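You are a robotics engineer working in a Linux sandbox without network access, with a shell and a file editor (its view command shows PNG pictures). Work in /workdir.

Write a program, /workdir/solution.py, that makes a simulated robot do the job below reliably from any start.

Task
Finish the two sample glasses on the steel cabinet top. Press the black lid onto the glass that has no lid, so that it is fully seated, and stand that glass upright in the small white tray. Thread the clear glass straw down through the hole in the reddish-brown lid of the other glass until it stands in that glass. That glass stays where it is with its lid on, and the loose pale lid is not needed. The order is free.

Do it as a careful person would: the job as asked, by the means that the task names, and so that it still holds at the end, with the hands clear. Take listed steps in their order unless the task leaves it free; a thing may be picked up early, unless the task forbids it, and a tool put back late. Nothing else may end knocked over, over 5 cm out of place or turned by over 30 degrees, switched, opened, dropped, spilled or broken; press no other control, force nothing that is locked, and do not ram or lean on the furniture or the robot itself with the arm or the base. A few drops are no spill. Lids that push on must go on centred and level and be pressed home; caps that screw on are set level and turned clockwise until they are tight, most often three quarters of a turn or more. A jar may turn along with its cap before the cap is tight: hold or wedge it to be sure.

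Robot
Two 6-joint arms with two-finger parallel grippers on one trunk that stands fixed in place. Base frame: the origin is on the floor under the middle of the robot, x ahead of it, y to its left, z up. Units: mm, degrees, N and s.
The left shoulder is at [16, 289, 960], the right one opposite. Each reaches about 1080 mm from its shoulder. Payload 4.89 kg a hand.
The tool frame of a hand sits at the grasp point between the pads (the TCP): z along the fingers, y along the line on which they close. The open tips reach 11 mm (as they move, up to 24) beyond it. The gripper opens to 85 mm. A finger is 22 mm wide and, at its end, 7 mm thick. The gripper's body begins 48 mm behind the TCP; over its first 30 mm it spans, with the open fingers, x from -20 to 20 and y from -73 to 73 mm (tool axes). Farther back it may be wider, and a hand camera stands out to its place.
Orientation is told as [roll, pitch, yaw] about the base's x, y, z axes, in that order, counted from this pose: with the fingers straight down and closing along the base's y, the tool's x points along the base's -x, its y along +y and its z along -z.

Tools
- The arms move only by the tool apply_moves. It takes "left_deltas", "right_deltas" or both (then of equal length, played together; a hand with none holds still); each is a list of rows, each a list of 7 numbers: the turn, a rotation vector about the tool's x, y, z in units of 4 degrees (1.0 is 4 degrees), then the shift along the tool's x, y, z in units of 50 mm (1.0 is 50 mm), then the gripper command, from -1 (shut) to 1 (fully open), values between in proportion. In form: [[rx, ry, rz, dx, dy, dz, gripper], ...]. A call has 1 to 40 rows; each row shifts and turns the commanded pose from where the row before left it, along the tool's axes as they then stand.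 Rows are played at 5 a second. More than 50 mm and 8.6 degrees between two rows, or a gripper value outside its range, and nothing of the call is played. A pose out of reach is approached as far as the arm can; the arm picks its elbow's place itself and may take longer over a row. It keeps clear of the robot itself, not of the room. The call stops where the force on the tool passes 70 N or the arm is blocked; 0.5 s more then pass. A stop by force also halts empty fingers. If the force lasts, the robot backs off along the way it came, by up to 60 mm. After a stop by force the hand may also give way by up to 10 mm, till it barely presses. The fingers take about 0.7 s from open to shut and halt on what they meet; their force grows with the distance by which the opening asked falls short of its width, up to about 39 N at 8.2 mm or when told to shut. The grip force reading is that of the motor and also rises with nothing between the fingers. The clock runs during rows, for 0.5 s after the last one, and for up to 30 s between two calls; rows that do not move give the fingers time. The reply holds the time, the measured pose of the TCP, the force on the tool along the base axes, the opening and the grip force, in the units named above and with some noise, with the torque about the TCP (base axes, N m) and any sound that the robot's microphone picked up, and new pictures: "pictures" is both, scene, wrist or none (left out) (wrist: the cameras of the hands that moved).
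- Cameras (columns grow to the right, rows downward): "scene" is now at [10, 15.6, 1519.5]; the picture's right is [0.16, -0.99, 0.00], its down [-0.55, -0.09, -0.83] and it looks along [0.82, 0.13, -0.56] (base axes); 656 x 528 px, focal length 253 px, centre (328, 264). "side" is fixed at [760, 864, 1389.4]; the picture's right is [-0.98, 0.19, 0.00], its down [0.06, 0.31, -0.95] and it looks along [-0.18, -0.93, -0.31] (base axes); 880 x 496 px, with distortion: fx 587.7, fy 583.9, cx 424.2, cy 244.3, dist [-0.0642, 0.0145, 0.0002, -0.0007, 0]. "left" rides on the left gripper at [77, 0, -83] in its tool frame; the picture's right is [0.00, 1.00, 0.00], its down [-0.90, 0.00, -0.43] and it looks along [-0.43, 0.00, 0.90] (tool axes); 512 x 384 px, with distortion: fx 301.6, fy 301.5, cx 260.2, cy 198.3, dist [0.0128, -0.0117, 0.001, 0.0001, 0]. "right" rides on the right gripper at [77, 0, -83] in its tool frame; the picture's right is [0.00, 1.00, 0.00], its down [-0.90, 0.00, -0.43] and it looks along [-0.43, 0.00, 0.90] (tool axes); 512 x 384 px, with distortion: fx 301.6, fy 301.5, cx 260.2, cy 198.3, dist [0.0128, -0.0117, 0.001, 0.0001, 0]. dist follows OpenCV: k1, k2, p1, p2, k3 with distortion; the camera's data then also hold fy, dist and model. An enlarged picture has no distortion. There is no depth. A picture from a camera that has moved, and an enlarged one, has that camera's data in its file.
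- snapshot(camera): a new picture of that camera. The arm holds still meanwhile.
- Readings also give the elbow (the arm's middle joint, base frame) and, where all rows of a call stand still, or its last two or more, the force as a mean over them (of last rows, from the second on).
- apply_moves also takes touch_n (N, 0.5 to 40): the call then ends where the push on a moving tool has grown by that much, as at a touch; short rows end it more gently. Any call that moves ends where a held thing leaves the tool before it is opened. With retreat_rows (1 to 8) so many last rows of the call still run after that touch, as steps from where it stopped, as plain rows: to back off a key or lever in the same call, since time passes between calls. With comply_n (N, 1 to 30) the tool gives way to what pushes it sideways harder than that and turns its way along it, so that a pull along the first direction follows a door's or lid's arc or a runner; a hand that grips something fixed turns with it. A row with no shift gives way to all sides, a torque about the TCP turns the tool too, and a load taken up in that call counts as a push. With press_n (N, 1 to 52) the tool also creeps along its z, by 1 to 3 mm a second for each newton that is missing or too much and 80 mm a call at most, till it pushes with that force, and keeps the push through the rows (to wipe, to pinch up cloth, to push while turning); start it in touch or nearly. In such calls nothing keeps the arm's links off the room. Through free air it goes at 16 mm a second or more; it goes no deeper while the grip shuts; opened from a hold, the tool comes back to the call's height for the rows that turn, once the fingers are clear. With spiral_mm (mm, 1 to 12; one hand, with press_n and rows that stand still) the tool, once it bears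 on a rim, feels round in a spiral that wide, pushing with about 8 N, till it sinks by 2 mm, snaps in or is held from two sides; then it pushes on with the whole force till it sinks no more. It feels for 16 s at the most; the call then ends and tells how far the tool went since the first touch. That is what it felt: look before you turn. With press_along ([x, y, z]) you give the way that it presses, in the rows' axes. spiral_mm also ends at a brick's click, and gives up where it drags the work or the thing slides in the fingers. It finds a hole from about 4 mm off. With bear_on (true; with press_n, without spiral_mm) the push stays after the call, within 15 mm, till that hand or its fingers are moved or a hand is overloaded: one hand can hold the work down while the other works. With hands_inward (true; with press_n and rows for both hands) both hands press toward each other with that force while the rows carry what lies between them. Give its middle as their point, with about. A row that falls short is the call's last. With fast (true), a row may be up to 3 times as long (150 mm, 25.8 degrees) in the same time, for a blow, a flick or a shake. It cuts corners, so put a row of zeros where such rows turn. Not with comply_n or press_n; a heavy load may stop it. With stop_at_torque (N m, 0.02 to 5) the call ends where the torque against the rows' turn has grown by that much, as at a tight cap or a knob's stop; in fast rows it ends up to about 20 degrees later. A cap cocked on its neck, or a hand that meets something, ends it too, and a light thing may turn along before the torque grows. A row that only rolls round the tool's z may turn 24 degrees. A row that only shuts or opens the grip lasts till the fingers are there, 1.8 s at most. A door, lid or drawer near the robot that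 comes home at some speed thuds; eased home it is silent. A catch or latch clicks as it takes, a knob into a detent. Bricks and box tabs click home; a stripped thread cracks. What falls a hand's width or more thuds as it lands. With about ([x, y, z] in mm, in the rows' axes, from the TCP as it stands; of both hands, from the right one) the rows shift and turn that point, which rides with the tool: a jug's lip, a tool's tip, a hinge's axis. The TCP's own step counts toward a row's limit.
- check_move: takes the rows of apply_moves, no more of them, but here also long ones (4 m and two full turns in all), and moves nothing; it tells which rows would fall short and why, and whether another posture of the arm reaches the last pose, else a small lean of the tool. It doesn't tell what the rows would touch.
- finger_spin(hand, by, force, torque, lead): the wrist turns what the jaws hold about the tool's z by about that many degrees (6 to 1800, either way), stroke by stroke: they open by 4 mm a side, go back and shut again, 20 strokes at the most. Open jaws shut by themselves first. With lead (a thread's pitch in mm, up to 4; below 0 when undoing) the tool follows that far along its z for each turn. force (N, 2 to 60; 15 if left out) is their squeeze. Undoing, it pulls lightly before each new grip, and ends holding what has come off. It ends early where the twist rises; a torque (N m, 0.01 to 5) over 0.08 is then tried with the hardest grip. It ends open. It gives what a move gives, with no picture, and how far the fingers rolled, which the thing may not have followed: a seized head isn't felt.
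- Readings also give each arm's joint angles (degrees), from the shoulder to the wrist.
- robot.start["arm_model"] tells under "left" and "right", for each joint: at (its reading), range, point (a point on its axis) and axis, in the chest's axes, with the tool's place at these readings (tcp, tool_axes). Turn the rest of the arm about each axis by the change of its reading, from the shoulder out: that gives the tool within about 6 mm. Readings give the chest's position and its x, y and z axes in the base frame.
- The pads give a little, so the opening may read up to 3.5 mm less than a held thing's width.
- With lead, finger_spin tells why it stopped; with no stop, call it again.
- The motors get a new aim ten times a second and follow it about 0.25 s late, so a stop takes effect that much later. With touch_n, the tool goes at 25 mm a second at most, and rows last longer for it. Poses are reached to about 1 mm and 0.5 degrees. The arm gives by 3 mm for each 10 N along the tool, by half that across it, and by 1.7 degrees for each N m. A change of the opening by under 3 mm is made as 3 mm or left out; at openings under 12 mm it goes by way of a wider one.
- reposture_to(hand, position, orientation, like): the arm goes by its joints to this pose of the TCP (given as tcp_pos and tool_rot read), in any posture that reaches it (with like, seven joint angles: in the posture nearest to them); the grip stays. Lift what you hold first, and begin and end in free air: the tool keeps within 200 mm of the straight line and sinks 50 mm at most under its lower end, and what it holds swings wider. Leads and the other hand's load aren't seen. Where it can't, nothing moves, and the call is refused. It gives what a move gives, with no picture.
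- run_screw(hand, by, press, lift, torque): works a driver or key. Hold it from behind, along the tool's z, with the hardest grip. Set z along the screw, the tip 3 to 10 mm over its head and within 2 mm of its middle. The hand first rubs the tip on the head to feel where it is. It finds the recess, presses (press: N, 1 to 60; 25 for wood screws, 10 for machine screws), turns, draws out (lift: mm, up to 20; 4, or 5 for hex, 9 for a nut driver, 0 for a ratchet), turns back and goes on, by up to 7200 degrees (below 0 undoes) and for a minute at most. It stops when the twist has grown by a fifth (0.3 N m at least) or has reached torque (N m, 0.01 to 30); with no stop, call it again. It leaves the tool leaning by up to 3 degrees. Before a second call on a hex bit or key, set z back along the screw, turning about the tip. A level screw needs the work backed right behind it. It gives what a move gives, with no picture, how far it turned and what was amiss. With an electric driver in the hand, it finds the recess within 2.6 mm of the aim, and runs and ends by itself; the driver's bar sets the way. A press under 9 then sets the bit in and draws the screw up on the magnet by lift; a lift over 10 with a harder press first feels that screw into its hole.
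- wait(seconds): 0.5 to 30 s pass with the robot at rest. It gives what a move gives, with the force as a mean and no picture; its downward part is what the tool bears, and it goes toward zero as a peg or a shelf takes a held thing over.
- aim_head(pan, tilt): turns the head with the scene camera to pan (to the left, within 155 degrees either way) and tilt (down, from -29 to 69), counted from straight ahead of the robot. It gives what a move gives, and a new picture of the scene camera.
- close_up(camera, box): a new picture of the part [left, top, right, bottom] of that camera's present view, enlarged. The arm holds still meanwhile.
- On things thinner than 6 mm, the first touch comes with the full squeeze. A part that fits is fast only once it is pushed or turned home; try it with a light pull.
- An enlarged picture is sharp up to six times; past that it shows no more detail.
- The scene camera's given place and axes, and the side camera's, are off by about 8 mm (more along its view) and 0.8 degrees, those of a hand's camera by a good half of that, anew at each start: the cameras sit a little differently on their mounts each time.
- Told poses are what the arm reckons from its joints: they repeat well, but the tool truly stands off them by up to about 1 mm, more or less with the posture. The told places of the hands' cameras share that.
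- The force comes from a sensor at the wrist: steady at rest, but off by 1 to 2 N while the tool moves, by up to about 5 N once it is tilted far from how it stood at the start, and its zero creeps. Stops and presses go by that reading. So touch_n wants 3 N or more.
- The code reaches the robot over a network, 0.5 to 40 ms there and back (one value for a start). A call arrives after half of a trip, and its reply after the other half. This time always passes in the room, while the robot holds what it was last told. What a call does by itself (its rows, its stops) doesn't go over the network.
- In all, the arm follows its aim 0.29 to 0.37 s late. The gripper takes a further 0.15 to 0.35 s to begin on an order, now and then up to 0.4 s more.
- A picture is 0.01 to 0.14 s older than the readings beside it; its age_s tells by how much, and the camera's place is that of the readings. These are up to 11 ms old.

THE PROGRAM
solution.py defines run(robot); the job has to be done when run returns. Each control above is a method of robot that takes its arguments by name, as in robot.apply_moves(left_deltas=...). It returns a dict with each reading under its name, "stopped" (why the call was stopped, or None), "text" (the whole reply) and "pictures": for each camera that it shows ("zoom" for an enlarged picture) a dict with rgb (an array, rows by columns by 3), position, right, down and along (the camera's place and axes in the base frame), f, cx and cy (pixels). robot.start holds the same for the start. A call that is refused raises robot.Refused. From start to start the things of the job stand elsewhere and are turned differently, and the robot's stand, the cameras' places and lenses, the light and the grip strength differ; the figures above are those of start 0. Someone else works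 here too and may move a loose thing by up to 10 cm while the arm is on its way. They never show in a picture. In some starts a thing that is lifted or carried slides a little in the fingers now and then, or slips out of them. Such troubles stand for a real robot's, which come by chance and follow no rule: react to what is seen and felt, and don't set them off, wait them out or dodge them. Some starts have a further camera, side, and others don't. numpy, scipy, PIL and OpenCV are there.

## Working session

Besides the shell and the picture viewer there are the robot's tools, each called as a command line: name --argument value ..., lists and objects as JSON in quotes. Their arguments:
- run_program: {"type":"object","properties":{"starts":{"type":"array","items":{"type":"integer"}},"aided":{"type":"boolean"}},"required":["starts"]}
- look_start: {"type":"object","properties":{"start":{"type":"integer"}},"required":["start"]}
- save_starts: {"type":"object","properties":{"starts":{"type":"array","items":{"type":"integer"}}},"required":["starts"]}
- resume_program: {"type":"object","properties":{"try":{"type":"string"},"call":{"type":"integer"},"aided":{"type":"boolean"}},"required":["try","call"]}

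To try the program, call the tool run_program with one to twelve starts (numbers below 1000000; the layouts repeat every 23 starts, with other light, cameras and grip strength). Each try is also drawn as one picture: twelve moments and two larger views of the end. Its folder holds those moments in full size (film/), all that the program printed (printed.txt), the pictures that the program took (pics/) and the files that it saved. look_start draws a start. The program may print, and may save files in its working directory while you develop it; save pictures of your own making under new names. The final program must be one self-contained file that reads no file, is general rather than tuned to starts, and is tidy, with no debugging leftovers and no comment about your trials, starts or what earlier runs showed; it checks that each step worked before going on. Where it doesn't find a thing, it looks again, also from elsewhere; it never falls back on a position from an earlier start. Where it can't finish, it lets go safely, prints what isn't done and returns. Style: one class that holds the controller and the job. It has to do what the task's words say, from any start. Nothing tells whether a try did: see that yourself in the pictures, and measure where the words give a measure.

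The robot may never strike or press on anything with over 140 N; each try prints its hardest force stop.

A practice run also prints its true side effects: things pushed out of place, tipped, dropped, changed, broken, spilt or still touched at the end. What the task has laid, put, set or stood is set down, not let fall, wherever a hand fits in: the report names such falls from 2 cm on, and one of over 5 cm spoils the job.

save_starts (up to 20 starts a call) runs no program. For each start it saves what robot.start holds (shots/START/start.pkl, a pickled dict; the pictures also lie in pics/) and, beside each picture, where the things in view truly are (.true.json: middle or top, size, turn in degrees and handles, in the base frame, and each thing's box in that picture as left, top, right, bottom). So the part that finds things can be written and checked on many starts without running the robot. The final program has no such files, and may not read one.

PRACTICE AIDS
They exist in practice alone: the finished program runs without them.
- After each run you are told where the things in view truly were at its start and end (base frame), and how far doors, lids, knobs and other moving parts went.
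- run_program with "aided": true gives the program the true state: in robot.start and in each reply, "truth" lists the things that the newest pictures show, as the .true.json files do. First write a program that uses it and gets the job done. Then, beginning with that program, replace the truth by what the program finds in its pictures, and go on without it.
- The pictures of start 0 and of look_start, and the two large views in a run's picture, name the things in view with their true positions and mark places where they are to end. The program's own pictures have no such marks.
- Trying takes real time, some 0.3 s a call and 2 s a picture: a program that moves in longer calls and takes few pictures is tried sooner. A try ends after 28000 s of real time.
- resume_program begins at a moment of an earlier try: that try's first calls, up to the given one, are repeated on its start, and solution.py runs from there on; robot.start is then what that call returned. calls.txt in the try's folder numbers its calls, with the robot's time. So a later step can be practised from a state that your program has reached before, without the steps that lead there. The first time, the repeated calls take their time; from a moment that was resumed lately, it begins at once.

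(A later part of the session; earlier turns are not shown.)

View /workdir/start0/pics/000_scene.png

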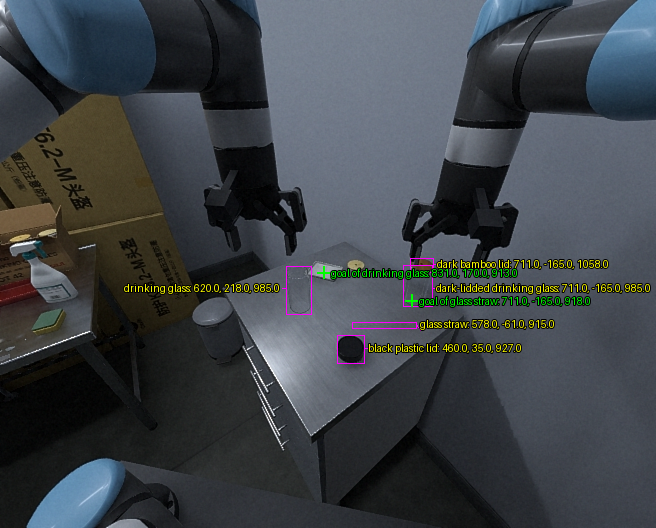

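```bash
cd /workdir; for i in 012 013 014 015 016 017 018 020 021 022; do d=$(ls -d runs/${i}_*); echo "=== $d"; cut -c1-230 $d/printed.txt | tail -14; done
```

```text
=== runs/012_start0
left path [ 620.5  224.5 1087. ] err [-0.5  0.5  0. ] 0.1 F [0.5, 0.0, 0.2] [0.01, 0.08, 0.03] w 74.8 stop  t 19.2
   TRUE drinking glass [620.0, 218.0, 985.0] tilt 0 yaw 93.0 [911.0, 1059.0]
   TRUE black plastic lid [620.0, 224.0, 1077.0] tilt 0 yaw -45.0 [1060.0, 1093.0]
left path [ 621.3  223.9 1070.2] err [ 0.3 -0.1 25.2] 2.6 F [-2.7, 0.2, 51.9] [-1.15, -0.01, -0.04] w 76.4 stop  t 24.1
   TRUE drinking glass [620.0, 218.0, 985.0] tilt 0 yaw 93.0 [911.0, 1059.0]
   TRUE black plastic lid [620.0, 224.0, 1075.0] tilt 0 yaw -45.0 [1059.0, 1092.0]
zoom side [351.9  273.95 523.91 370.9 ] (497, 880, 3) 2975.8 374.2 -146.4 0.7
left path [ 621.2  224.  1071.8] err [0.2 0.  5.8] 0.99 F [2.5, -0.6, 12.2] [-0.53, 0.03, 0.08] w 75.6 stop  t 26.1
   TRUE drinking glass [620.0, 218.0, 985.0] tilt 0 yaw 93.0 [911.0, 1059.0]
   TRUE black plastic lid [620.0, 224.0, 1077.0] tilt 2 yaw -45.0 [1059.0, 1095.0]
left path [ 621.4  219.5 1071.9] err [0.4 0.3 5.9] 0.81 F [0.9, 0.9, 13.0] [-0.45, -0.03, 0.03] w 75.6 stop  t 27.7
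   TRUE drinking glass [620.0, 216.0, 986.0] tilt 2 yaw 93.0 [911.0, 1061.0]
   TRUE black plastic lid [620.0, 219.0, 1077.0] tilt 2 yaw -45.0 [1058.0, 1095.0]
=== runs/013_start0
   TRUE black plastic lid [617.0, 218.0, 1074.0] tilt 14 yaw -46.0 [1045.0, 1103.0]
left path [ 624.1  219.3 1057.6] err [-0.9  0.8 -0.4] 0.1 F [0.3, 0.4, 0.8] [-0.04, 0.04, 0.02] w 85.2 stop  t 24.9
   TRUE drinking glass [620.0, 218.0, 985.0] tilt 0 yaw 93.0 [911.0, 1059.0]
   TRUE black plastic lid [617.0, 218.0, 1074.0] tilt 14 yaw -46.0 [1045.0, 1103.0]
left grip -1 77.2 37.0 [0.2, 0.7, 0.7]
   TRUE drinking glass [620.0, 219.0, 985.0] tilt 0 yaw 93.0 [911.0, 1059.0]
   TRUE black plastic lid [617.0, 219.0, 1074.0] tilt 13 yaw -46.0 [1046.0, 1102.0]
zoom side [351.9  273.95 523.91 370.9 ] (497, 880, 3) 2975.8 374.2 -146.4 0.8
left path [ 624.7  219.4 1061.8] err [-0.3  0.9 -0.2] 0.1 F [0.3, 0.5, 0.1] [-0.05, 0.02, 0.02] w 77.2 stop  t 28.5
   TRUE drinking glass [620.0, 219.0, 985.0] tilt 0 yaw 93.0 [911.0, 1059.0]
   TRUE black plastic lid [618.0, 219.0, 1078.0] tilt 13 yaw -46.0 [1050.0, 1106.0]
left path [ 619.3  218.7 1060.7] err [-0.7  0.2 -1.3] 0.1 F [0.3, 0.0, 0.1] [0.04, -0.01, 0.02] w 77.2 stop  t 30.1
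   TRUE drinking glass [616.0, 218.0, 985.0] tilt 0 yaw 93.0 [911.0, 1060.0]
   TRUE black plastic lid [612.0, 218.0, 1077.0] tilt 13 yaw -46.0 [1049.0, 1106.0]
=== runs/014_start0
left path [ 621.9  219.6 1090.4] err [-0.1  0.6  0.4] 0.32 F [0.7, 0.2, -0.7] [-0.02, 0.1, 0.01] w 74.8 stop  t 43.0
   TRUE drinking glass [621.0, 218.0, 985.0] tilt 0 yaw 145.0 [911.0, 1059.0]
   TRUE black plastic lid [621.0, 218.0, 1080.0] tilt 1 yaw 15.0 [1063.0, 1097.0]
left path [ 621.9  219.7 1090.1] err [-0.1  0.7  0.1] 0.25 F [0.0, 0.4, 0.2] [-0.03, -0.01, 0.01] w 74.8 stop  t 45.4
left path [ 626.5  219.2 1090. ] err [-0.5  0.2  0. ] 0.22 F [-0.2, 0.9, -0.5] [-0.12, -0.03, 0.01] w 74.8 stop  t 47.0
   TRUE drinking glass [621.0, 218.0, 985.0] tilt 0 yaw 145.0 [911.0, 1059.0]
   TRUE black plastic lid [626.0, 219.0, 1079.0] tilt 1 yaw -45.0 [1063.0, 1096.0]
left path [ 627.4  219.2 1060.5] err [ 0.4  0.2 16.5] 0.82 F [-0.5, 3.8, 33.7] [-0.12, 0.09, 0.05] w 74.8 stop  t 52.2
   TRUE drinking glass [621.0, 218.0, 985.0] tilt 0 yaw 145.0 [911.0, 1059.0]
   TRUE black plastic lid [626.0, 219.0, 1075.0] tilt 0 yaw -45.0 [1058.0, 1092.0]
zoom side [351.9  273.95 523.91 370.9 ] (497, 880, 3) 2975.8 374.2 -146.4 0.8
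left path [ 627.   219.4 1066.4] err [0.  0.4 0.4] 0.22 F [0.1, 0.1, 0.4] [0.01, 0.02, 0.01] w 74.8 stop  t 54.4
   TRUE drinking glass [621.0, 218.0, 985.0] tilt 0 yaw 145.0 [911.0, 1059.0]
   TRUE black plastic lid [625.0, 219.0, 1081.0] tilt 0 yaw -45.0 [1065.0, 1098.0]
=== runs/015_start0
   TRUE black plastic lid [621.0, 218.0, 1075.0] tilt 1 yaw -51.0 [1058.0, 1093.0]
[]
left path [ 623.   218.7 1059.1] err [ 0.4  0.3 22.1] 1.09 F [0.8, 0.6, 44.8] [0.42, 0.49, 0.08] w 75.6 stop  t 62.7
   TRUE drinking glass [621.0, 218.0, 985.0] tilt 0 yaw 145.0 [911.0, 1059.0]
   TRUE black plastic lid [621.0, 218.0, 1075.0] tilt 2 yaw -51.0 [1057.0, 1093.0]
[]
left path [ 623.1  218.6 1058.6] err [ 0.5  0.2 24.6] 1.44 F [-1.6, 1.4, 51.2] [0.41, 0.7, -0.05] w 76.0 stop  t 63.5
   TRUE drinking glass [621.0, 218.0, 985.0] tilt 0 yaw 145.0 [911.0, 1059.0]
   TRUE black plastic lid [621.0, 218.0, 1075.0] tilt 3 yaw -52.0 [1056.0, 1093.0]
[]
zoom side [351.9  273.95 523.91 370.9 ] (497, 880, 3) 2975.8 374.2 -146.4 0.7
left path [ 622.1  218.6 1070.1] err [-0.5  0.2  0.1] 0.2 F [0.3, 0.8, -0.8] [-0.09, 0.04, 0.0] w 76.0 stop  t 65.7
   TRUE drinking glass [620.0, 218.0, 985.0] tilt 0 yaw 145.0 [911.0, 1059.0]
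   TRUE black plastic lid [621.0, 218.0, 1086.0] tilt 3 yaw -52.0 [1068.0, 1105.0]
=== runs/016_start0
10 4 -3.5 plug [ 3.76  0.45 -0.52] [0.1, 10.0, 0.0] [-0.4, 0.3, 7.9] [-0.12, 0.11, 0.0] {'drink': ([624.0, 219.0, 985.0], 0, 92.0), 'black': ([626.0, 219.0, 1075.0], 10, -46.0)}
9 4.5 -3.5 plug [ 4.42  0.11 -0.51] [-0.2, 9.0, 0.0] [-0.9, 0.8, 8.6] [-0.22, 0.07, 0.01] {'drink': ([624.0, 219.0, 985.0], 0, 92.0), 'black': ([627.0, 219.0, 1075.0], 9, -45.0)}
8 5 -3.5 plug [ 5.28 -0.34 -0.5 ] [-0.3, 8.0, 0.0] [-1.6, -0.1, 7.9] [-0.09, 0.0, 0.0] {'drink': ([625.0, 219.0, 985.0], 0, 92.0), 'black': ([627.0, 219.0, 1075.0], 8, -45.0)}
7 5.5 -3.5 plug [ 5.29 -0.49 -0.37] [-0.2, 7.1, -0.1] [-0.6, 0.0, 8.8] [-0.23, 0.13, 0.0] {'drink': ([625.0, 219.0, 985.0], 0, 92.0), 'black': ([627.0, 218.0, 1075.0], 7, -45.0)}
6 6 -3.5 plug [ 5.86 -0.08 -0.54] [-0.4, 6.1, -0.1] [-0.1, 0.5, 7.7] [-0.22, 0.2, 0.01] {'drink': ([626.0, 219.0, 985.0], 0, 92.0), 'black': ([627.0, 219.0, 1075.0], 7, -45.0)}
5 6 -4 plug [ 5.91 -0.48 -0.51] [-0.4, 4.9, -0.1] [-0.4, 0.4, 10.6] [-0.31, 0.19, 0.03] {'drink': ([626.0, 219.0, 985.0], 1, 92.0), 'black': ([627.0, 218.0, 1075.0], 5, -45.0)}
4 6 -5 plug [ 6.19 -0.43 -0.45] [-0.5, 4.1, -0.1] [-1.2, 1.5, 11.3] [-0.54, 0.12, 0.03] {'drink': ([626.0, 219.0, 985.0], 1, 91.0), 'black': ([627.0, 218.0, 1075.0], 5, -45.0)}
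3 6 -6 plug [ 6.   -0.12 -0.6 ] [-0.9, 3.0, -0.1] [-0.7, 1.3, 14.2] [-0.57, 0.19, 0.02] {'drink': ([626.0, 219.0, 985.0], 0, 91.0), 'black': ([627.0, 219.0, 1075.0], 4, -45.0)}
2 6 -7 plug [ 6.22 -0.27 -0.53] [-0.8, 2.1, -0.1] [-0.6, 0.6, 13.7] [-0.48, 0.2, 0.01] {'drink': ([626.0, 219.0, 985.0], 0, 91.0), 'black': ([627.0, 219.0, 1075.0], 3, -45.0)}
1 6 -8 plug [ 6.13 -0.38 -0.47] [-0.6, 1.0, -0.1] [0.0, 0.6, 15.4] [-0.41, 0.25, 0.01] {'drink': ([626.0, 219.0, 985.0], 1, 91.0), 'black': ([626.0, 218.0, 1075.0], 2, -45.0)}
0 6 -9 plug [ 6.4  -0.23 -0.69] [-0.5, 0.2, -0.1] [-1.7, 0.7, 17.7] [-0.46, 0.11, 0.01] {'drink': ([626.0, 219.0, 985.0], 0, 91.0), 'black': ([627.0, 219.0, 1075.0], 2, -45.0)}
-1 6 -10 plug [ 7.26 -0.17 -1.2 ] [-0.8, -1.2, -0.1] [-0.9, 0.8, 19.7] [-0.34, 0.18, 0.01] {'drink': ([626.0, 219.0, 985.0], 0, 91.0), 'black': ([627.0, 219.0, 1075.0], 3, -45.0)}
-3 6 -11 plug [ 7.24 -0.28 -1.5 ] [-0.6, -3.3, -0.1] [-1.1, 1.3, 18.9] [-0.52, 0.06, 0.0] {'drink': ([626.0, 219.0, 985.0], 0, 91.0), 'black': ([626.0, 219.0, 1075.0], 3, -45.0)}
zoom side [351.9  273.95 523.91 370.9 ] (497, 880, 3) 2975.8 374.2 -146.4 0.8
=== runs/017_start0
zoom scene [326.22 183.03 392.   235.98] (528, 656, 3) 2516.5 19.9 810.7 0.5
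right path [ 558.3   20.6 1303.4] err [-0.7 -2.6  2.6] 1.97 F [-0.6, -3.7, 2.3] [-0.39, -0.09, 0.03] w 85.2 stop stopped in row 16 (right hand): the arm was blocked; the com t 30.1
0 60.0 38.9 [1.8, -5.6, 2.3] [-0.07, -0.18, 0.18] 74.4
4 60.0 38.5 [9.0, -14.5, -2.1] [-0.97, -0.38, 0.11] 74.4
8 60.0 38.9 [1.3, -21.8, 4.3] [-0.08, 0.14, -0.41] 74.4
12 58.4 34.0 [-0.3, -3.2, 2.6] [-0.84, -0.37, 0.37] 74.4
16 58.0 37.7 [-0.3, -4.4, 3.3] [-0.28, -0.01, 0.26] 74.4
20 56.0 30.9 [7.6, -3.0, -5.7] [-0.58, 0.02, 0.19] 74.8
24 52.8 37.2 [-1.5, -6.1, 6.6] [-0.35, 0.13, 0.05] 74.8
28 0.0 31.6 [-0.2, -4.2, 2.6] [-0.51, -0.09, 0.13] 74.8
32 0.0 30.8 [-0.3, -3.7, 2.2] [-0.51, -0.05, 0.09] 74.8
36 0.0 27.8 [-0.4, -4.1, 2.4] [-0.53, -0.05, 0.09] 74.8
40 0.0 29.8 [-0.1, -4.2, 2.4] [-0.5, -0.05, 0.11] 74.8
44 0.0 27.3 [-0.4, -3.8, 2.7] [-0.5, -0.1, 0.0] 74.8
=== runs/018_start8
11 [600.3, 49.4, 1082.5] [-0.3, 0.0, -3.3] [0.0, -0.04, -0.03] 69.6 [] [('dark-li', [601.0, 49.0, 995.0], 0, 148.0), ('dark ba', [601.0, 49.0, 1068.0], 0, 148.0)]
13 [599.5, 49.0, 1084.4] [-0.4, -0.6, -3.2] [0.08, -0.07, -0.03] 69.6 [] [('dark-li', [600.0, 49.0, 997.0], 0, 148.0), ('dark ba', [600.0, 49.0, 1070.0], 0, 148.0)]
15 [599.4, 49.1, 1086.4] [-0.1, -0.5, -2.8] [0.08, -0.02, -0.02] 69.6 [] [('dark-li', [600.0, 49.0, 999.0], 0, 148.0), ('dark ba', [600.0, 49.0, 1072.0], 0, 148.0)]
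zoom side [349.85 250.19 469.1  317.41] (497, 880, 3) 4020.7 551.4 -40.9 0.9
13 [599.8, 49.1, 1084.4] [-0.2, -0.5, -2.4] [0.09, -0.03, -0.02] 69.6 [] [('dark-li', [600.0, 49.0, 997.0], 0, 148.0), ('dark ba', [600.0, 49.0, 1070.0], 0, 148.0)]
11 [599.7, 49.1, 1082.2] [-0.4, -0.2, -2.9] [0.03, -0.06, -0.01] 69.6 [] [('dark-li', [600.0, 49.0, 995.0], 0, 148.0), ('dark ba', [600.0, 49.0, 1068.0], 0, 148.0)]
9 [599.7, 49.2, 1080.7] [-0.4, -0.2, -2.7] [0.03, -0.07, 0.0] 69.6 [] [('dark-li', [600.0, 49.0, 993.0], 0, 148.0), ('dark ba', [600.0, 49.0, 1066.0], 0, 148.0)]
7 [599.7, 49.0, 1078.6] [-0.8, -0.2, -2.6] [0.03, -0.13, 0.01] 69.6 [] [('dark-li', [600.0, 49.0, 991.0], 0, 148.0), ('dark ba', [600.0, 49.0, 1064.0], 0, 148.0)]
5 [599.8, 49.1, 1076.3] [-0.8, 0.5, -2.9] [-0.06, -0.11, 0.01] 69.6 [] [('dark-li', [600.0, 49.0, 989.0], 0, 148.0), ('dark ba', [600.0, 49.0, 1062.0], 0, 148.0)]
3 [600.1, 49.1, 1074.4] [-0.2, 0.4, -2.0] [-0.05, -0.02, 0.0] 69.6 [] [('dark-li', [600.0, 49.0, 987.0], 0, 148.0), ('dark ba', [600.0, 49.0, 1060.0], 0, 148.0)]
1 [600.0, 49.1, 1072.5] [0.1, -0.2, -1.8] [0.03, -0.01, 0.0] 69.6 [] [('dark-li', [600.0, 49.0, 985.0], 0, 148.0), ('dark ba', [600.0, 49.0, 1058.0], 0, 148.0)]
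-1 [600.2, 49.0, 1072.4] [0.6, -0.4, 3.4] [0.07, 0.07, 0.01] 69.6 [] [('dark-li', [601.0, 49.0, 985.0], 0, 148.0), ('dark ba', [600.0, 49.0, 1058.0], 0, 148.0)]
-3 [600.4, 49.0, 1072.3] [0.0, 0.0, 5.3] [0.09, 0.05, 0.0] 69.6 [] [('dark-li', [601.0, 49.0, 985.0], 0, 148.0), ('dark ba', [601.0, 49.0, 1058.0], 0, 148.0)]
-5 [600.4, 48.9, 1072.3] [-0.7, 0.1, 9.2] [0.12, 0.03, -0.01] 69.6 [] [('dark-li', [601.0, 49.0, 985.0], 0, 148.0), ('dark ba', [601.0, 49.0, 1058.0], 0, 148.0)]
=== runs/020_start8
12 [599.9, 49.5, 1083.6] [0.2, 0.0, 0.1] [-0.3, 0.0, -0.6] [-0.03, -0.03, 0.01] [597.2, 46.9, 1022.1] [0.3, -0.7, 2.8] [] [] [('dark-li', [601.0, 50.0, 985.0], 0), ('dark ba', [601.0, 50.0, 1070.0], 0)]
10 [600.2, 49.5, 1081.7] [0.2, 0.0, 0.1] [0.4, -0.4, -0.4] [0.03, 0.04, 0.02] [597.2, 46.9, 1022.1] [0.5, -0.7, 2.4] [] [] [('dark-li', [601.0, 50.0, 985.0], 0), ('dark ba', [601.0, 50.0, 1068.0], 0)]
8 [600.2, 49.6, 1080.3] [0.1, 0.0, 0.1] [-0.3, -0.3, 1.4] [0.03, -0.07, 0.03] [597.2, 46.9, 1022.1] [0.2, -1.4, 3.5] [] [] [('dark-li', [601.0, 50.0, 985.0], 0), ('dark ba', [600.0, 50.0, 1067.0], 0)]
6 [600.2, 49.4, 1080.3] [0.0, -0.1, 0.1] [-0.4, -1.0, 7.1] [0.02, 0.04, 0.11] [597.1, 46.8, 1022.1] [0.9, -1.1, 2.7] [] [] [('dark-li', [601.0, 50.0, 985.0], 0), ('dark ba', [600.0, 49.0, 1067.0], 0)]
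4 [600.1, 49.3, 1080.3] [0.0, -0.2, 0.1] [-0.7, 0.0, 10.4] [0.01, -0.12, -0.01] [597.1, 46.8, 1022.2] [1.6, -1.0, 0.8] [] [] [('dark-li', [600.0, 50.0, 985.0], 0), ('dark ba', [600.0, 49.0, 1067.0], 0)]
2 [600.1, 49.3, 1080.2] [-0.2, -0.3, 0.1] [-0.5, 0.5, 14.4] [-0.04, -0.08, 0.09] [597.0, 46.8, 1022.2] [1.4, -1.8, 1.5] [] [] [('dark-li', [600.0, 50.0, 985.0], 0), ('dark ba', [600.0, 49.0, 1066.0], 0)]
0 [600.2, 49.2, 1080.1] [-0.2, -0.4, 0.1] [-1.2, 0.7, 17.1] [-0.09, 0.0, 0.0] [597.0, 46.8, 1022.2] [0.2, -2.1, 2.7] [] [] [('dark-li', [600.0, 50.0, 985.0], 0), ('dark ba', [601.0, 49.0, 1066.0], 0)]
-2 [600.2, 49.9, 1076.0] [-0.1, -0.3, 0.2] [-1.5, 2.7, 14.3] [-0.02, -0.14, 0.03] [597.0, 46.7, 1022.2] [1.2, -2.4, 1.6] [] [] [('dark-li', [600.0, 50.0, 985.0], 0), ('dark ba', [601.0, 50.0, 1066.0], 6)]
-4 [600.0, 50.1, 1073.6] [0.0, -0.3, 0.2] [0.1, 4.5, 11.9] [-0.13, -0.06, 0.03] [596.9, 46.4, 1022.2] [1.0, -3.5, 2.2] [] [] [('dark-li', [600.0, 50.0, 985.0], 0), ('dark ba', [600.0, 50.0, 1065.0], 9)]
-6 [600.2, 50.2, 1071.5] [0.0, -0.4, 0.2] [1.1, 3.7, 12.1] [-0.09, 0.03, -0.01] [596.9, 46.4, 1022.2] [0.9, -3.0, 1.9] [] [] [('dark-li', [600.0, 50.0, 985.0], 0), ('dark ba', [600.0, 49.0, 1065.0], 12)]
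-8 [600.3, 50.2, 1071.3] [0.3, -0.4, 0.1] [-1.2, 3.6, 15.4] [0.08, 0.01, -0.03] [597.0, 46.5, 1022.2] [2.0, -2.6, 0.0] [] [] [('dark-li', [600.0, 50.0, 985.0], 0), ('dark ba', [600.0, 49.0, 1065.0], 12)]
-10 [600.2, 50.2, 1070.0] [0.3, -0.5, 0.2] [0.9, 2.3, 17.3] [0.19, -0.01, 0.04] [596.9, 46.4, 1022.2] [1.7, -3.5, 0.9] [] [] [('dark-li', [600.0, 50.0, 985.0], 0), ('dark ba', [600.0, 49.0, 1065.0], 12)]
-12 [600.2, 49.8, 1068.8] [0.3, -0.5, 0.2] [1.8, 2.4, 17.3] [0.2, 0.12, 0.07] [596.6, 46.2, 1021.9] [0.7, -3.9, 2.2] [] [] [('dark-li', [600.0, 50.0, 985.0], 0), ('dark ba', [600.0, 49.0, 1065.0], 12)]
zoom side [349.85 250.19 469.1  317.41] (497, 880, 3) 4020.7 551.4 -40.9 0.8
=== runs/021_start8
-6 [599.9, 49.6, 1092.1] [0.6, 0.0, 4.2] [] [] [('dark-li', [601.0, 55.0, 985.0], 0), ('dark ba', [601.0, 55.0, 1061.0], 0)]
-7 [599.9, 49.6, 1090.4] [0.6, 0.1, 3.8] [] [] [('dark-li', [601.0, 55.0, 985.0], 0), ('dark ba', [601.0, 55.0, 1060.0], 0)]
-8 [599.9, 49.6, 1089.9] [0.9, 0.0, 4.1] [] [] [('dark-li', [601.0, 55.0, 985.0], 0), ('dark ba', [601.0, 55.0, 1059.0], 0)]
-9 [599.8, 49.6, 1089.8] [0.9, 0.0, 7.4] [] [] [('dark-li', [601.0, 55.0, 985.0], 0), ('dark ba', [601.0, 55.0, 1059.0], 0)]
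-10 [599.8, 49.5, 1089.8] [0.6, 0.1, 9.4] [] [] [('dark-li', [601.0, 55.0, 985.0], 0), ('dark ba', [601.0, 55.0, 1059.0], 0)]
-11 [599.8, 49.5, 1089.8] [0.4, 0.1, 9.2] [] [] [('dark-li', [601.0, 55.0, 985.0], 0), ('dark ba', [601.0, 55.0, 1059.0], 0)]
-12 [599.7, 49.6, 1089.8] [0.3, 0.1, 11.4] [] [] [('dark-li', [601.0, 55.0, 985.0], 0), ('dark ba', [601.0, 55.0, 1059.0], 0)]
-13 [599.7, 49.6, 1089.7] [0.4, 0.4, 13.3] [] [] [('dark-li', [601.0, 55.0, 985.0], 0), ('dark ba', [601.0, 55.0, 1059.0], 0)]
-14 [599.7, 49.6, 1089.6] [0.3, 0.4, 15.5] [] [] [('dark-li', [601.0, 55.0, 985.0], 0), ('dark ba', [601.0, 55.0, 1059.0], 0)]
-15 [599.7, 49.6, 1089.6] [0.0, 0.6, 17.4] [] [] [('dark-li', [601.0, 55.0, 985.0], 0), ('dark ba', [601.0, 55.0, 1059.0], 0)]
-16 [599.9, 50.0, 1090.1] [-0.4, 2.4, 20.4] [] [] [('dark-li', [601.0, 54.0, 985.0], 0), ('dark ba', [601.0, 53.0, 1059.0], 0)]
-17 [599.9, 49.7, 1088.7] [0.0, 0.4, 20.2] ['heard: snap'] [] [('dark-li', [601.0, 54.0, 985.0], 0), ('dark ba', [601.0, 54.0, 1058.0], 0)]
-18 [599.9, 49.7, 1088.7] [0.0, 0.3, 20.0] [] [] [('dark-li', [601.0, 54.0, 985.0], 0), ('dark ba', [601.0, 54.0, 1058.0], 0)]
-19 [599.9, 49.7, 1088.7] [0.0, 0.5, 22.4] [] [] [('dark-li', [601.0, 54.0, 985.0], 0), ('dark ba', [601.0, 54.0, 1058.0], 0)]
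=== runs/022_start8
0 1.0 [600.2, 49.6, 1080.2] [-0.1, -0.2, 0.1] [-0.5, -0.4, 7.0] [-0.01, -0.06, -0.02] [597.0, 46.7, 1022.3] [] [] [('dark-li', [601.0, 50.0, 985.0], 0), ('dark ba', [601.0, 50.0, 1067.0], 0)]
0 1.3 [600.0, 50.1, 1080.4] [0.1, -0.2, 0.1] [-0.4, -0.3, 8.0] [0.04, -0.01, 0.01] [597.0, 46.8, 1022.3] [] [] [('dark-li', [601.0, 50.0, 985.0], 0), ('dark ba', [600.0, 50.0, 1067.0], 0)]
0 1.6 [599.8, 51.1, 1080.4] [0.3, -0.2, 0.1] [-0.5, -0.6, 7.9] [0.16, -0.09, -0.01] [597.0, 46.8, 1022.3] [] [] [('dark-li', [601.0, 50.0, 985.0], 0), ('dark ba', [600.0, 51.0, 1067.0], 0)]
0 2.0 [599.7, 51.0, 1080.2] [0.3, -0.2, 0.1] [-0.3, 0.0, 7.7] [0.06, -0.11, -0.04] [597.0, 46.8, 1022.3] [] [] [('dark-li', [601.0, 50.0, 985.0], 0), ('dark ba', [600.0, 51.0, 1067.0], 0)]
0.4 1.0 [599.7, 49.8, 1079.9] [0.0, -0.1, 0.1] [-1.1, 1.1, 7.9] [-0.06, -0.04, -0.02] [596.9, 46.8, 1022.3] [] [] [('dark-li', [600.0, 50.0, 985.0], 0), ('dark ba', [600.0, 50.0, 1067.0], 0)]
0.4 1.5 [599.8, 50.7, 1080.2] [0.2, -0.2, 0.1] [-0.6, -0.5, 7.1] [0.11, -0.03, 0.07] [597.0, 46.8, 1022.3] [] [] [('dark-li', [601.0, 50.0, 985.0], 0), ('dark ba', [600.0, 51.0, 1067.0], 0)]
0.8 1.0 [600.7, 49.6, 1080.1] [0.0, -0.2, 0.1] [-0.2, -0.2, 7.7] [-0.06, 0.03, -0.02] [596.9, 46.7, 1022.3] [] [] [('dark-li', [600.0, 50.0, 985.0], 0), ('dark ba', [601.0, 50.0, 1067.0], 0)]
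0.8 1.5 [600.5, 50.4, 1080.3] [0.3, -0.3, 0.1] [-0.6, -1.2, 8.0] [0.25, -0.01, 0.01] [597.1, 46.8, 1022.3] [] [] [('dark-li', [601.0, 50.0, 985.0], 0), ('dark ba', [601.0, 50.0, 1066.0], 0)]
-0.4 1.0 [599.8, 50.2, 1080.2] [-0.1, -0.1, 0.1] [-0.7, -0.3, 6.8] [-0.07, -0.14, 0.02] [596.9, 46.8, 1022.3] [] [] [('dark-li', [600.0, 50.0, 985.0], 0), ('dark ba', [600.0, 50.0, 1066.0], 1)]
-0.4 1.5 [599.8, 50.3, 1080.0] [-0.2, -0.1, 0.1] [0.3, 0.1, 7.3] [-0.05, 0.03, -0.02] [597.0, 46.8, 1022.3] [] [] [('dark-li', [601.0, 50.0, 985.0], 0), ('dark ba', [600.0, 50.0, 1066.0], 1)]
-0.8 1.0 [598.9, 50.6, 1080.0] [0.0, -0.1, 0.1] [-0.7, 0.3, 8.3] [-0.08, 0.02, -0.04] [596.9, 46.7, 1022.3] [] [] [('dark-li', [600.0, 50.0, 985.0], 0), ('dark ba', [599.0, 50.0, 1067.0], 1)]
-0.8 1.5 [599.0, 50.1, 1080.1] [0.0, -0.1, 0.1] [-0.7, 0.5, 7.1] [-0.15, -0.01, -0.04] [596.9, 46.7, 1022.3] [] [] [('dark-li', [600.0, 50.0, 985.0], 0), ('dark ba', [599.0, 50.0, 1067.0], 1)]
left still {'press_n': 15, 'spiral_mm': 3} [597.2, 48.5, 1080.3] [-0.4, -0.6, 1.2] F [0.2, -0.6, -0.7] [0.07, -0.07, 0.01] w 69.6 31.0 stop stopped in row 3 (left hand): it sank and bears again, or is held from two sides; the comm
[('dark-li', [598.0, 51.0, 986.0], 1), ('dark ba', [598.0, 49.0, 1067.0], 2)]
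```

```bash
cd /workdir; cut -c1-200 runs/030*/printed.txt; echo; cut -c1-200 runs/029*/printed.txt | tail -50
```

```text
1078.5 10 -4 [-0.34 -1.66 -1.25] [10.3, 0.1, 0.1] [1.8, 5.7, 1.2] [0.05, 0.04, 0.02] []
up 1.5
1080.0 10 -4 [-0.08 -1.76 -1.15] [10.3, 0.2, 0.1] [0.1, 5.7, -0.6] [0.08, -0.02, 0.01] []
1077.5 10 -4 [-0.35 -1.96 -1.25] [10.3, 0.1, 0.2] [1.3, 6.1, 2.8] [0.06, -0.02, 0.01] []
1078 8 -4 [-0.34 -2.02 -1.56] [8.5, -0.2, 0.2] [1.4, 5.9, 1.9] [0.13, -0.07, 0.01] []
1078 6 -4 [-0.43 -2.1  -1.67] [6.4, -0.2, 0.1] [0.8, 5.7, 1.2] [0.15, 0.04, 0.03] []
1078 4 -4 [-0.27 -2.09 -1.54] [4.3, -0.1, 0.2] [1.7, 5.0, 1.5] [0.15, 0.09, 0.02] []
1078 2 -4 [-0.37 -2.39 -0.98] [2.7, -0.1, 0.2] [1.5, 6.0, 4.2] [0.3, -0.03, 0.0] []
1078 1 -4 [-0.52 -2.34 -0.49] [1.5, -0.2, 0.0] [1.1, 6.3, 3.6] [0.24, -0.03, 0.02] []
1078 0 -4 [-0.34 -2.13 -1.6 ] [0.2, 0.1, 0.1] [0.8, 5.0, 1.7] [0.13, 0.04, 0.01] []
1076 0 -2 [-0.14 -1.46 -2.2 ] [0.1, 0.1, 0.1] [0.2, 2.9, 3.1] [0.08, 0.06, 0.0] []
1078.5 10 -4 [ 0.02 -1.66 -1.15] [10.3, -0.1, 0.3] [-0.4, 6.4, 2.9] [0.09, 0.05, 0.04] []
up 3
1081.5 10 -4 [-0.22 -1.72 -0.85] [10.4, 0.0, 0.3] [0.2, 6.0, -2.1] [0.09, 0.04, 0.05] []
1077.5 10 -4 [ 0.02 -1.86 -1.15] [10.3, -0.1, 0.3] [-0.5, 6.5, 4.9] [0.07, 0.05, 0.04] []
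1078 8 -4 [-0.17 -1.92 -1.66] [8.5, -0.1, 0.1] [0.1, 6.2, 2.3] [0.16, 0.0, 0.04] []
1078 6 -4 [-0.08 -2.34 -1.77] [6.3, 0.2, 0.1] [-0.6, 6.0, 1.5] [0.09, 0.12, 0.0] []
1078 4 -4 [ 0.07 -2.18 -2.03] [4.6, -0.2, 0.2] [-0.4, 5.8, 1.3] [0.22, 0.0, 0.0] []
1078 2 -4 [-0.47 -2.15 -1.17] [2.8, -0.1, 0.2] [0.8, 5.7, 3.6] [0.31, -0.04, 0.01] []
1078 1 -4 [-0.4  -2.36 -0.79] [1.7, 0.0, 0.0] [-0.4, 6.9, 4.4] [0.27, 0.06, 0.01] []
1078 0 -4 [-0.36 -2.15 -1.3 ] [0.4, -0.1, 0.1] [-1.2, 5.3, 2.6] [0.04, 0.05, 0.02] []
1076 0 -2 [-0.43 -1.39 -2.2 ] [0.3, -0.2, 0.1] [-0.6, 2.7, 4.9] [0.07, 0.03, 0.01] []
1078.5 10 -4 [-0.31 -1.56 -1.65] [10.3, 0.0, 0.2] [-1.1, 6.6, 3.0] [0.09, -0.05, 0.02] []
up 5
1083.5 10 -4 [-0.59 -1.72 -0.05] [10.4, 0.2, 0.3] [0.0, 5.6, -4.6] [0.16, 0.02, 0.05] []
1077.5 10 -4 [-0.12 -1.99 -1.16] [10.2, 0.0, 0.3] [-0.6, 6.7, 4.7] [0.06, 0.01, 0.05] []
1078 8 -4 [-0.11 -2.02 -1.96] [8.5, 0.0, 0.1] [-0.2, 6.7, 3.0] [0.1, -0.03, 0.03] []
1078 6 -4 [-0.03 -2.5  -2.47] [6.4, -0.2, 0.2] [-1.1, 6.7, 2.1] [0.06, 0.03, 0.01] []
1078 4 -4 [-0.53 -2.11 -1.93] [4.5, -0.2, 0.0] [-0.1, 6.0, 1.8] [0.24, -0.02, 0.03] []
1078 2 -4 [-0.15 -2.19 -1.58] [2.7, -0.4, 0.1] [-0.6, 6.4, 4.1] [0.36, 0.03, 0.02] []
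1078 1 -4 [-0.16 -2.06 -1.19] [1.7, -0.1, 0.1] [-0.6, 5.4, 3.5] [0.27, 0.03, 0.02] []
1078 0 -4 [-0.14 -2.69 -1.5 ] [0.3, 0.1, 0.2] [-0.4, 6.7, 2.0] [0.11, 0.11, 0.0] []
1076 0 -2 [-0.3  -1.56 -2.1 ] [0.1, 0.0, 0.2] [-0.5, 3.4, 5.1] [0.06, 0.03, 0.01] []
1078.5 10 -4 [-0.39 -1.87 -1.57] [10.0, 0.2, 0.2] [-0.8, 7.2, 3.0] [0.03, -0.02, 0.02] []
up 12
1082 10 2 [-0.84  2.42  1.21] [9.7, 0.1, 0.1] [0.5, 0.0, 1.2] [-0.05, 0.04, 0.02] []
1090.5 10 2 [-1.14  2.32  9.51] [9.7, 0.1, 0.1] [0.1, 0.2, -0.6] [-0.01, 0.0, 0.01] []
1082 10 2 [-0.74  2.52  1.31] [9.7, 0.1, 0.1] [0.2, 0.3, 1.0] [-0.09, -0.03, 0.03] []
1082 10 -4 [-0.48 -2.37  1.63] [10.0, 0.2, 0.1] [-0.8, 6.1, 1.6] [0.09, -0.02, -0.01] []
1077.5 10 -4 [-0.55 -2.47 -0.07] [10.0, 0.1, 0.2] [-0.4, 7.1, 7.6] [0.1, 0.03, 0.02] []
1078 8 -4 [-0.25 -2.1  -0.27] [8.3, 0.1, 0.2] [0.1, 6.1, 6.9] [0.15, 0.2, 0.05] []
1078 6 -4 [-0.07 -2.54 -0.47] [6.3, -0.1, 0.1] [-1.1, 7.1, 4.7] [0.15, 0.08, 0.02] []
1078 4 -4 [-0.03 -2.51 -0.33] [4.5, -0.2, 0.2] [0.2, 6.4, 6.5] [0.24, -0.07, 0.02] []
1078 2 -4 [-0.07 -2.75 -0.07] [2.8, -0.1, 0.2] [1.2, 6.7, 7.3] [0.33, 0.03, 0.03] []
1078 1 -4 [-0.36 -2.7   0.11] [1.6, -0.1, 0.2] [-0.6, 7.1, 7.7] [0.29, -0.07, 0.01] []
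1078 0 -4 [-0.43 -2.61  0.3 ] [0.5, -0.2, 0.1] [0.6, 6.6, 6.2] [0.27, -0.09, 0.04] []
1076 0 -2 [ 0.24 -1.69  0.2 ] [0.3, -0.1, 0.2] [1.0, 4.1, 9.8] [0.15, 0.11, 0.08] []
1078.5 10 -4 [-0.49 -1.93 -1.17] [10.1, 0.2, 0.2] [1.4, 7.0, 2.7] [0.11, 0.07, 0.02] []

2 10 -9 [-0.27 -5.68  2.35] [10.5, -0.1, 0.2] [-1.2, 12.3, 0.8] [0.15, 0.12, -0.01] [] [([448.0, 124.0, 986.0], 2), ([447.0, 118.0, 1078.0], 11)]
1 8 -9 [-0.3  -5.16  2.1 ] [8.6, 0.2, 0.1] [-0.3, 9.8, 0.9] [0.25, 0.24, 0.02] [] [([448.0, 125.0, 986.0], 3), ([446.0, 119.0, 1077.0], 9)]
0 6 -9 [-0.06 -5.7   1.09] [6.8, 0.1, 0.2] [-1.4, 10.9, 2.5] [0.26, 0.12, -0.01] [] [([448.0, 124.0, 986.0], 3), ([446.0, 120.0, 1076.0], 7)]
-2 6 -9 [ 0.04 -5.75  0.28] [6.7, 0.1, 0.2] [-1.5, 10.8, 4.6] [0.28, 0.16, -0.01] [] [([448.0, 124.0, 986.0], 3), ([447.0, 120.0, 1076.0], 7)]
-4 6 -9 [ 0.14 -5.41 -0.2 ] [7.0, 0.1, 0.2] [-2.0, 11.6, 9.3] [0.39, 0.27, 0.03] [] [([448.0, 124.0, 986.0], 3), ([447.0, 120.0, 1075.0], 7)]
-5 5 -9 [ 0.44 -5.18 -0.05] [6.0, -0.1, 0.2] [-0.9, 12.2, 12.0] [0.49, 0.22, 0.0] [] [([449.0, 124.0, 986.0], 2), ([447.0, 120.0, 1076.0], 6)]
-5 4 -9 [ 0.55 -5.    0.01] [5.1, -0.3, -0.1] [-1.7, 11.8, 12.0] [0.56, 0.04, -0.01] [] [([449.0, 124.0, 986.0], 2), ([447.0, 121.0, 1076.0], 5)]
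-5 3 -9 [ 0.29 -4.92  0.07] [4.2, -0.4, -0.1] [-0.5, 12.1, 11.4] [0.59, -0.06, -0.03] [] [([448.0, 124.0, 986.0], 2), ([447.0, 121.0, 1076.0], 4)]
-5 2 -9 [-0.01 -5.15  0.55] [3.3, -0.4, -0.1] [-0.2, 11.4, 11.9] [0.67, -0.06, -0.01] [] [([448.0, 124.0, 986.0], 2), ([447.0, 121.0, 1076.0], 3)]
-5 1 -9 [ 0.84 -4.67  0.32] [2.4, -0.3, -0.1] [-1.4, 11.3, 12.0] [0.64, -0.05, 0.01] [] [([449.0, 124.0, 986.0], 2), ([448.0, 122.0, 1076.0], 3)]
-5 0 -9 [ 0.64 -4.99  0.51] [1.3, -0.3, -0.1] [-0.8, 12.5, 12.6] [0.66, -0.09, -0.02] [] [([448.0, 124.0, 986.0], 1), ([447.0, 122.0, 1076.0], 2)]
-5 -1 -9 [ 0.3  -8.03 -0.1 ] [-0.7, 0.0, 0.0] [-0.5, 2.2, 10.5] [0.21, 0.03, 0.0] [] [([448.0, 125.0, 985.0], 0), ([447.0, 119.0, 1076.0], 1)]
-6 0 -1 [ 0.75 -2.88 -0.2 ] [-0.6, -0.1, 0.0] [-1.4, -3.1, 10.8] [-0.1, 0.03, 0.04] [] [([448.0, 127.0, 985.0], 0), ([447.0, 124.0, 1075.0], 0)]
-8 0 -1 [ 0.39 -2.53 -0.3 ] [-0.7, -0.2, 0.0] [0.9, -3.4, 14.4] [-0.13, -0.1, 0.02] [] [([448.0, 127.0, 985.0], 0), ([447.0, 125.0, 1075.0], 0)]
-10 0 -1 [ 0.39 -2.53 -0.3 ] [-0.7, -0.4, 0.0] [-0.5, -1.5, 19.3] [-0.11, -0.22, 0.05] [] [([447.0, 127.0, 985.0], 0), ([447.0, 125.0, 1075.0], 0)]
-12 0 -1 [ 0.69 -2.43 -0.5 ] [-0.7, -0.4, 0.0] [-1.0, -1.2, 24.4] [-0.11, -0.07, 0.12] [] [([447.0, 127.0, 985.0], 0), ([447.0, 125.0, 1075.0], 1)]
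-14 0 -1 [ 0.84 -2.33 -1.9 ] [-0.7, -0.5, 0.0] [-0.8, -0.7, 26.2] [-0.11, -0.08, 0.11] [] [([447.0, 127.0, 985.0], 0), ([447.0, 125.0, 1075.0], 1)]
-16 0 -1 [ 0.94 -2.43 -4.  ] [-0.7, -0.5, 0.0] [-1.0, -0.8, 26.6] [-0.05, -0.02, -0.12] [] [([447.0, 127.0, 985.0], 0), ([447.0, 125.0, 1075.0], 1)]
-18 0 -1 [ 1.04 -1.98 -6.3 ] [-0.6, -0.5, 0.0] [-0.9, -1.1, 24.0] [-0.02, 0.0, -0.02] [] [([447.0, 127.0, 985.0], 0), ([447.0, 125.0, 1075.0], 1)]
-20 0 -1 [ 1.04 -2.38 -8.  ] [-0.6, -0.5, 0.0] [-0.4, -1.4, 25.7] [0.01, 0.01, 0.1] [] [([447.0, 127.0, 985.0], 0), ([447.0, 125.0, 1075.0], 1)]
-22 0 -1 [ 1.14 -2.48 -9.7 ] [-0.6, -0.5, 0.0] [-1.2, -1.0, 26.0] [0.02, -0.1, -0.02] [] [([447.0, 127.0, 985.0], 0), ([447.0, 125.0, 1075.0], 1)]
zoom side [450.5  239.61 589.13 317.75] (497, 880, 3) 3447.5 -162.3 34.3 0.9
```

```bash
cd /workdir; cut -c1-220 runs/019*/printed.txt | tail -45; cat shots/0/pics/*scene*.true.json | head -120
```

```text
right path [ 513.4  -36.4 1174.9] err [-0.22 -0.02  0.44] 0.24 F [-0.6, 0.1, 2.2] [-0.32, 0.11, -0.09] w 85.1 stop  t 3.2
right path [ 540.5   -9.6 1051.4] err [0.3  0.2  0.62] 0.2 F [-0.6, 0.0, 3.4] [-0.42, 0.22, -0.1] w 85.1 stop  t 4.6
right path [ 596.8   47.5 1022. ] err [0.12 0.82 0.29] 0.18 F [-0.7, 0.1, 2.1] [-0.3, 0.08, -0.11] w 85.1 stop  t 6.5
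right grip -1 67.3 30.8 [-0.5, -0.1, 2.3]
left path [ 600.1   48.5 1199.8] err [ 0.1 -1.5 -0.2] 0.14 F [0.0, -0.3, -0.8] [0.04, 0.03, -0.01] w 85.1 stop  t 10.5
left path [ 600.3   49.  1071.1] err [ 0.3 -1.   0.1] 0.1 F [-0.1, 0.0, -0.1] [-0.01, 0.0, 0.01] w 85.1 stop  t 12.6
left grip -1 69.6 30.5 [0.0, 1.3, -0.1]
left still {} [599.9, 49.9, 1071.7] [0.2, 0.0, 0.1] F [-0.1, 1.5, -0.1] [0.03, 0.05, 0.02] w 69.6 30.9 stop None t 16.2 []
zoom side [349.85 250.19 469.1  317.41] (497, 880, 3) 4020.7 551.4 -40.9 1.1
2 [599.9, 49.5, 1071.8] [0.0, 2.6, -2.0] [0.03, 0.04, 0.03] 69.6 [597.1, 46.3, 1022.2] [-0.3, -2.3, 2.1] [] [] [('dark-li', [601.0, 50.0, 985.0], 0), ('dark ba', [601.0, 50.0, 1058.0], 0)]
4 [599.8, 49.8, 1073.4] [-0.6, 1.9, -5.7] [0.02, -0.05, 0.04] 69.6 [596.9, 46.6, 1023.6] [0.1, -1.7, 6.3] [] [] [('dark-li', [600.0, 50.0, 987.0], 0), ('dark ba', [600.0, 50.0, 1060.0], 0)]
6 [600.2, 49.8, 1075.8] [-0.1, 1.6, -4.6] [0.06, 0.01, 0.0] 69.6 [597.1, 46.6, 1022.3] [0.0, -2.6, 4.5] ['heard: pop'] [] [('dark-li', [600.0, 50.0, 985.0], 0), ('dark ba', [600.0, 50.0, 1062.0], 0)]
8 [600.0, 50.1, 1077.8] [-0.5, 1.4, -5.1] [-0.01, -0.02, 0.01] 69.6 [597.1, 46.8, 1022.8] [0.1, -1.9, 5.0] [] [] [('dark-li', [600.0, 50.0, 986.0], 0), ('dark ba', [600.0, 50.0, 1064.0], 0)]
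10 [599.9, 49.7, 1079.5] [-0.4, 2.0, -5.7] [0.02, 0.03, -0.01] 69.6 [597.2, 46.6, 1022.9] [0.0, -2.7, 4.6] [] [] [('dark-li', [601.0, 50.0, 986.0], 0), ('dark ba', [601.0, 50.0, 1066.0], 0)]
12 [599.9, 49.5, 1082.9] [-0.1, -0.1, -0.9] [-0.01, 0.0, 0.0] 69.6 [597.1, 46.9, 1022.1] [0.1, -0.3, 3.2] [] [] [('dark-li', [601.0, 50.0, 985.0], 0), ('dark ba', [601.0, 50.0, 1069.0], 0)]
14 [600.1, 49.2, 1085.3] [-0.4, 0.0, -1.3] [-0.01, -0.05, 0.01] 69.6 [597.1, 46.9, 1022.1] [0.8, -0.5, 2.6] [] [] [('dark-li', [601.0, 50.0, 985.0], 0), ('dark ba', [601.0, 50.0, 1071.0], 0)]
16 [600.2, 49.4, 1087.3] [-0.4, -0.8, -1.5] [0.09, -0.04, 0.01] 69.6 [597.1, 46.9, 1022.1] [0.4, -0.9, 1.9] [] [] [('dark-li', [601.0, 50.0, 985.0], 0), ('dark ba', [601.0, 50.0, 1073.0], 0)]
18 [600.1, 49.5, 1089.2] [0.1, -0.6, -1.4] [0.05, 0.02, -0.01] 69.6 [597.1, 46.9, 1022.1] [0.4, -0.8, 1.9] [] [] [('dark-li', [601.0, 50.0, 985.0], 0), ('dark ba', [601.0, 50.0, 1075.0], 0)]
20 [600.1, 49.2, 1090.9] [-0.3, 0.1, -1.4] [-0.03, -0.04, 0.0] 69.6 [597.1, 46.9, 1022.1] [0.6, -0.7, 2.2] [] [] [('dark-li', [601.0, 50.0, 985.0], 0), ('dark ba', [601.0, 50.0, 1077.0], 0)]
22 [600.1, 49.3, 1092.8] [0.0, -0.1, -1.5] [0.0, -0.01, -0.01] 69.6 [597.1, 46.9, 1022.1] [0.5, -0.8, 2.5] [] [] [('dark-li', [601.0, 50.0, 985.0], 0), ('dark ba', [601.0, 50.0, 1079.0], 0)]
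24 [600.3, 49.5, 1095.1] [0.0, 0.3, -1.3] [-0.07, -0.01, -0.01] 69.6 [597.2, 46.9, 1022.1] [0.1, -0.9, 1.7] [] [] [('dark-li', [601.0, 50.0, 985.0], 0), ('dark ba', [601.0, 50.0, 1081.0], 0)]
zoom side [349.85 250.19 469.1  317.41] (497, 880, 3) 4020.7 551.4 -40.9 0.8
{"time_s": 0.0, "things": [{"name": "drinking glass", "centre": [620.0, 218.0, 985.0], "size": [72.0, 70.0, 148.0], "yaw": 93.0, "tilt": 0, "foot_top_z": [911.0, 1059.0], "box": [286, 266, 311, 314]}, {"name": "white weighing tray", "top": [831.0, 170.0, 913.0], "size": [116.0, 86.0], "yaw": -104.0}, {"name": "glass straw", "centre": [578.0, -61.0, 915.0], "size": [200.0, 8.0, 8.0], "yaw": 103.0, "tilt": 0, "foot_top_z": [911.0, 919.0], "box": [352, 322, 416, 328]}, {"name": "dark-lidded drinking glass", "centre": [711.0, -165.0, 985.0], "size": [72.0, 70.0, 148.0], "yaw": -178.0, "tilt": 0, "foot_top_z": [911.0, 1059.0], "box": [403, 265, 432, 306]}, {"name": "black plastic lid", "centre": [460.0, 35.0, 927.0], "size": [75.0, 75.0, 33.0], "yaw": -45.0, "tilt": 0, "foot_top_z": [911.0, 944.0], "box": [337, 335, 364, 363]}, {"name": "dark bamboo lid", "centre": [711.0, -165.0, 1058.0], "size": [70.0, 70.0, 15.0], "yaw": -178.0, "tilt": 0, "foot_top_z": [1050.0, 1065.0], "box": [410, 258, 433, 272]}]}
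```

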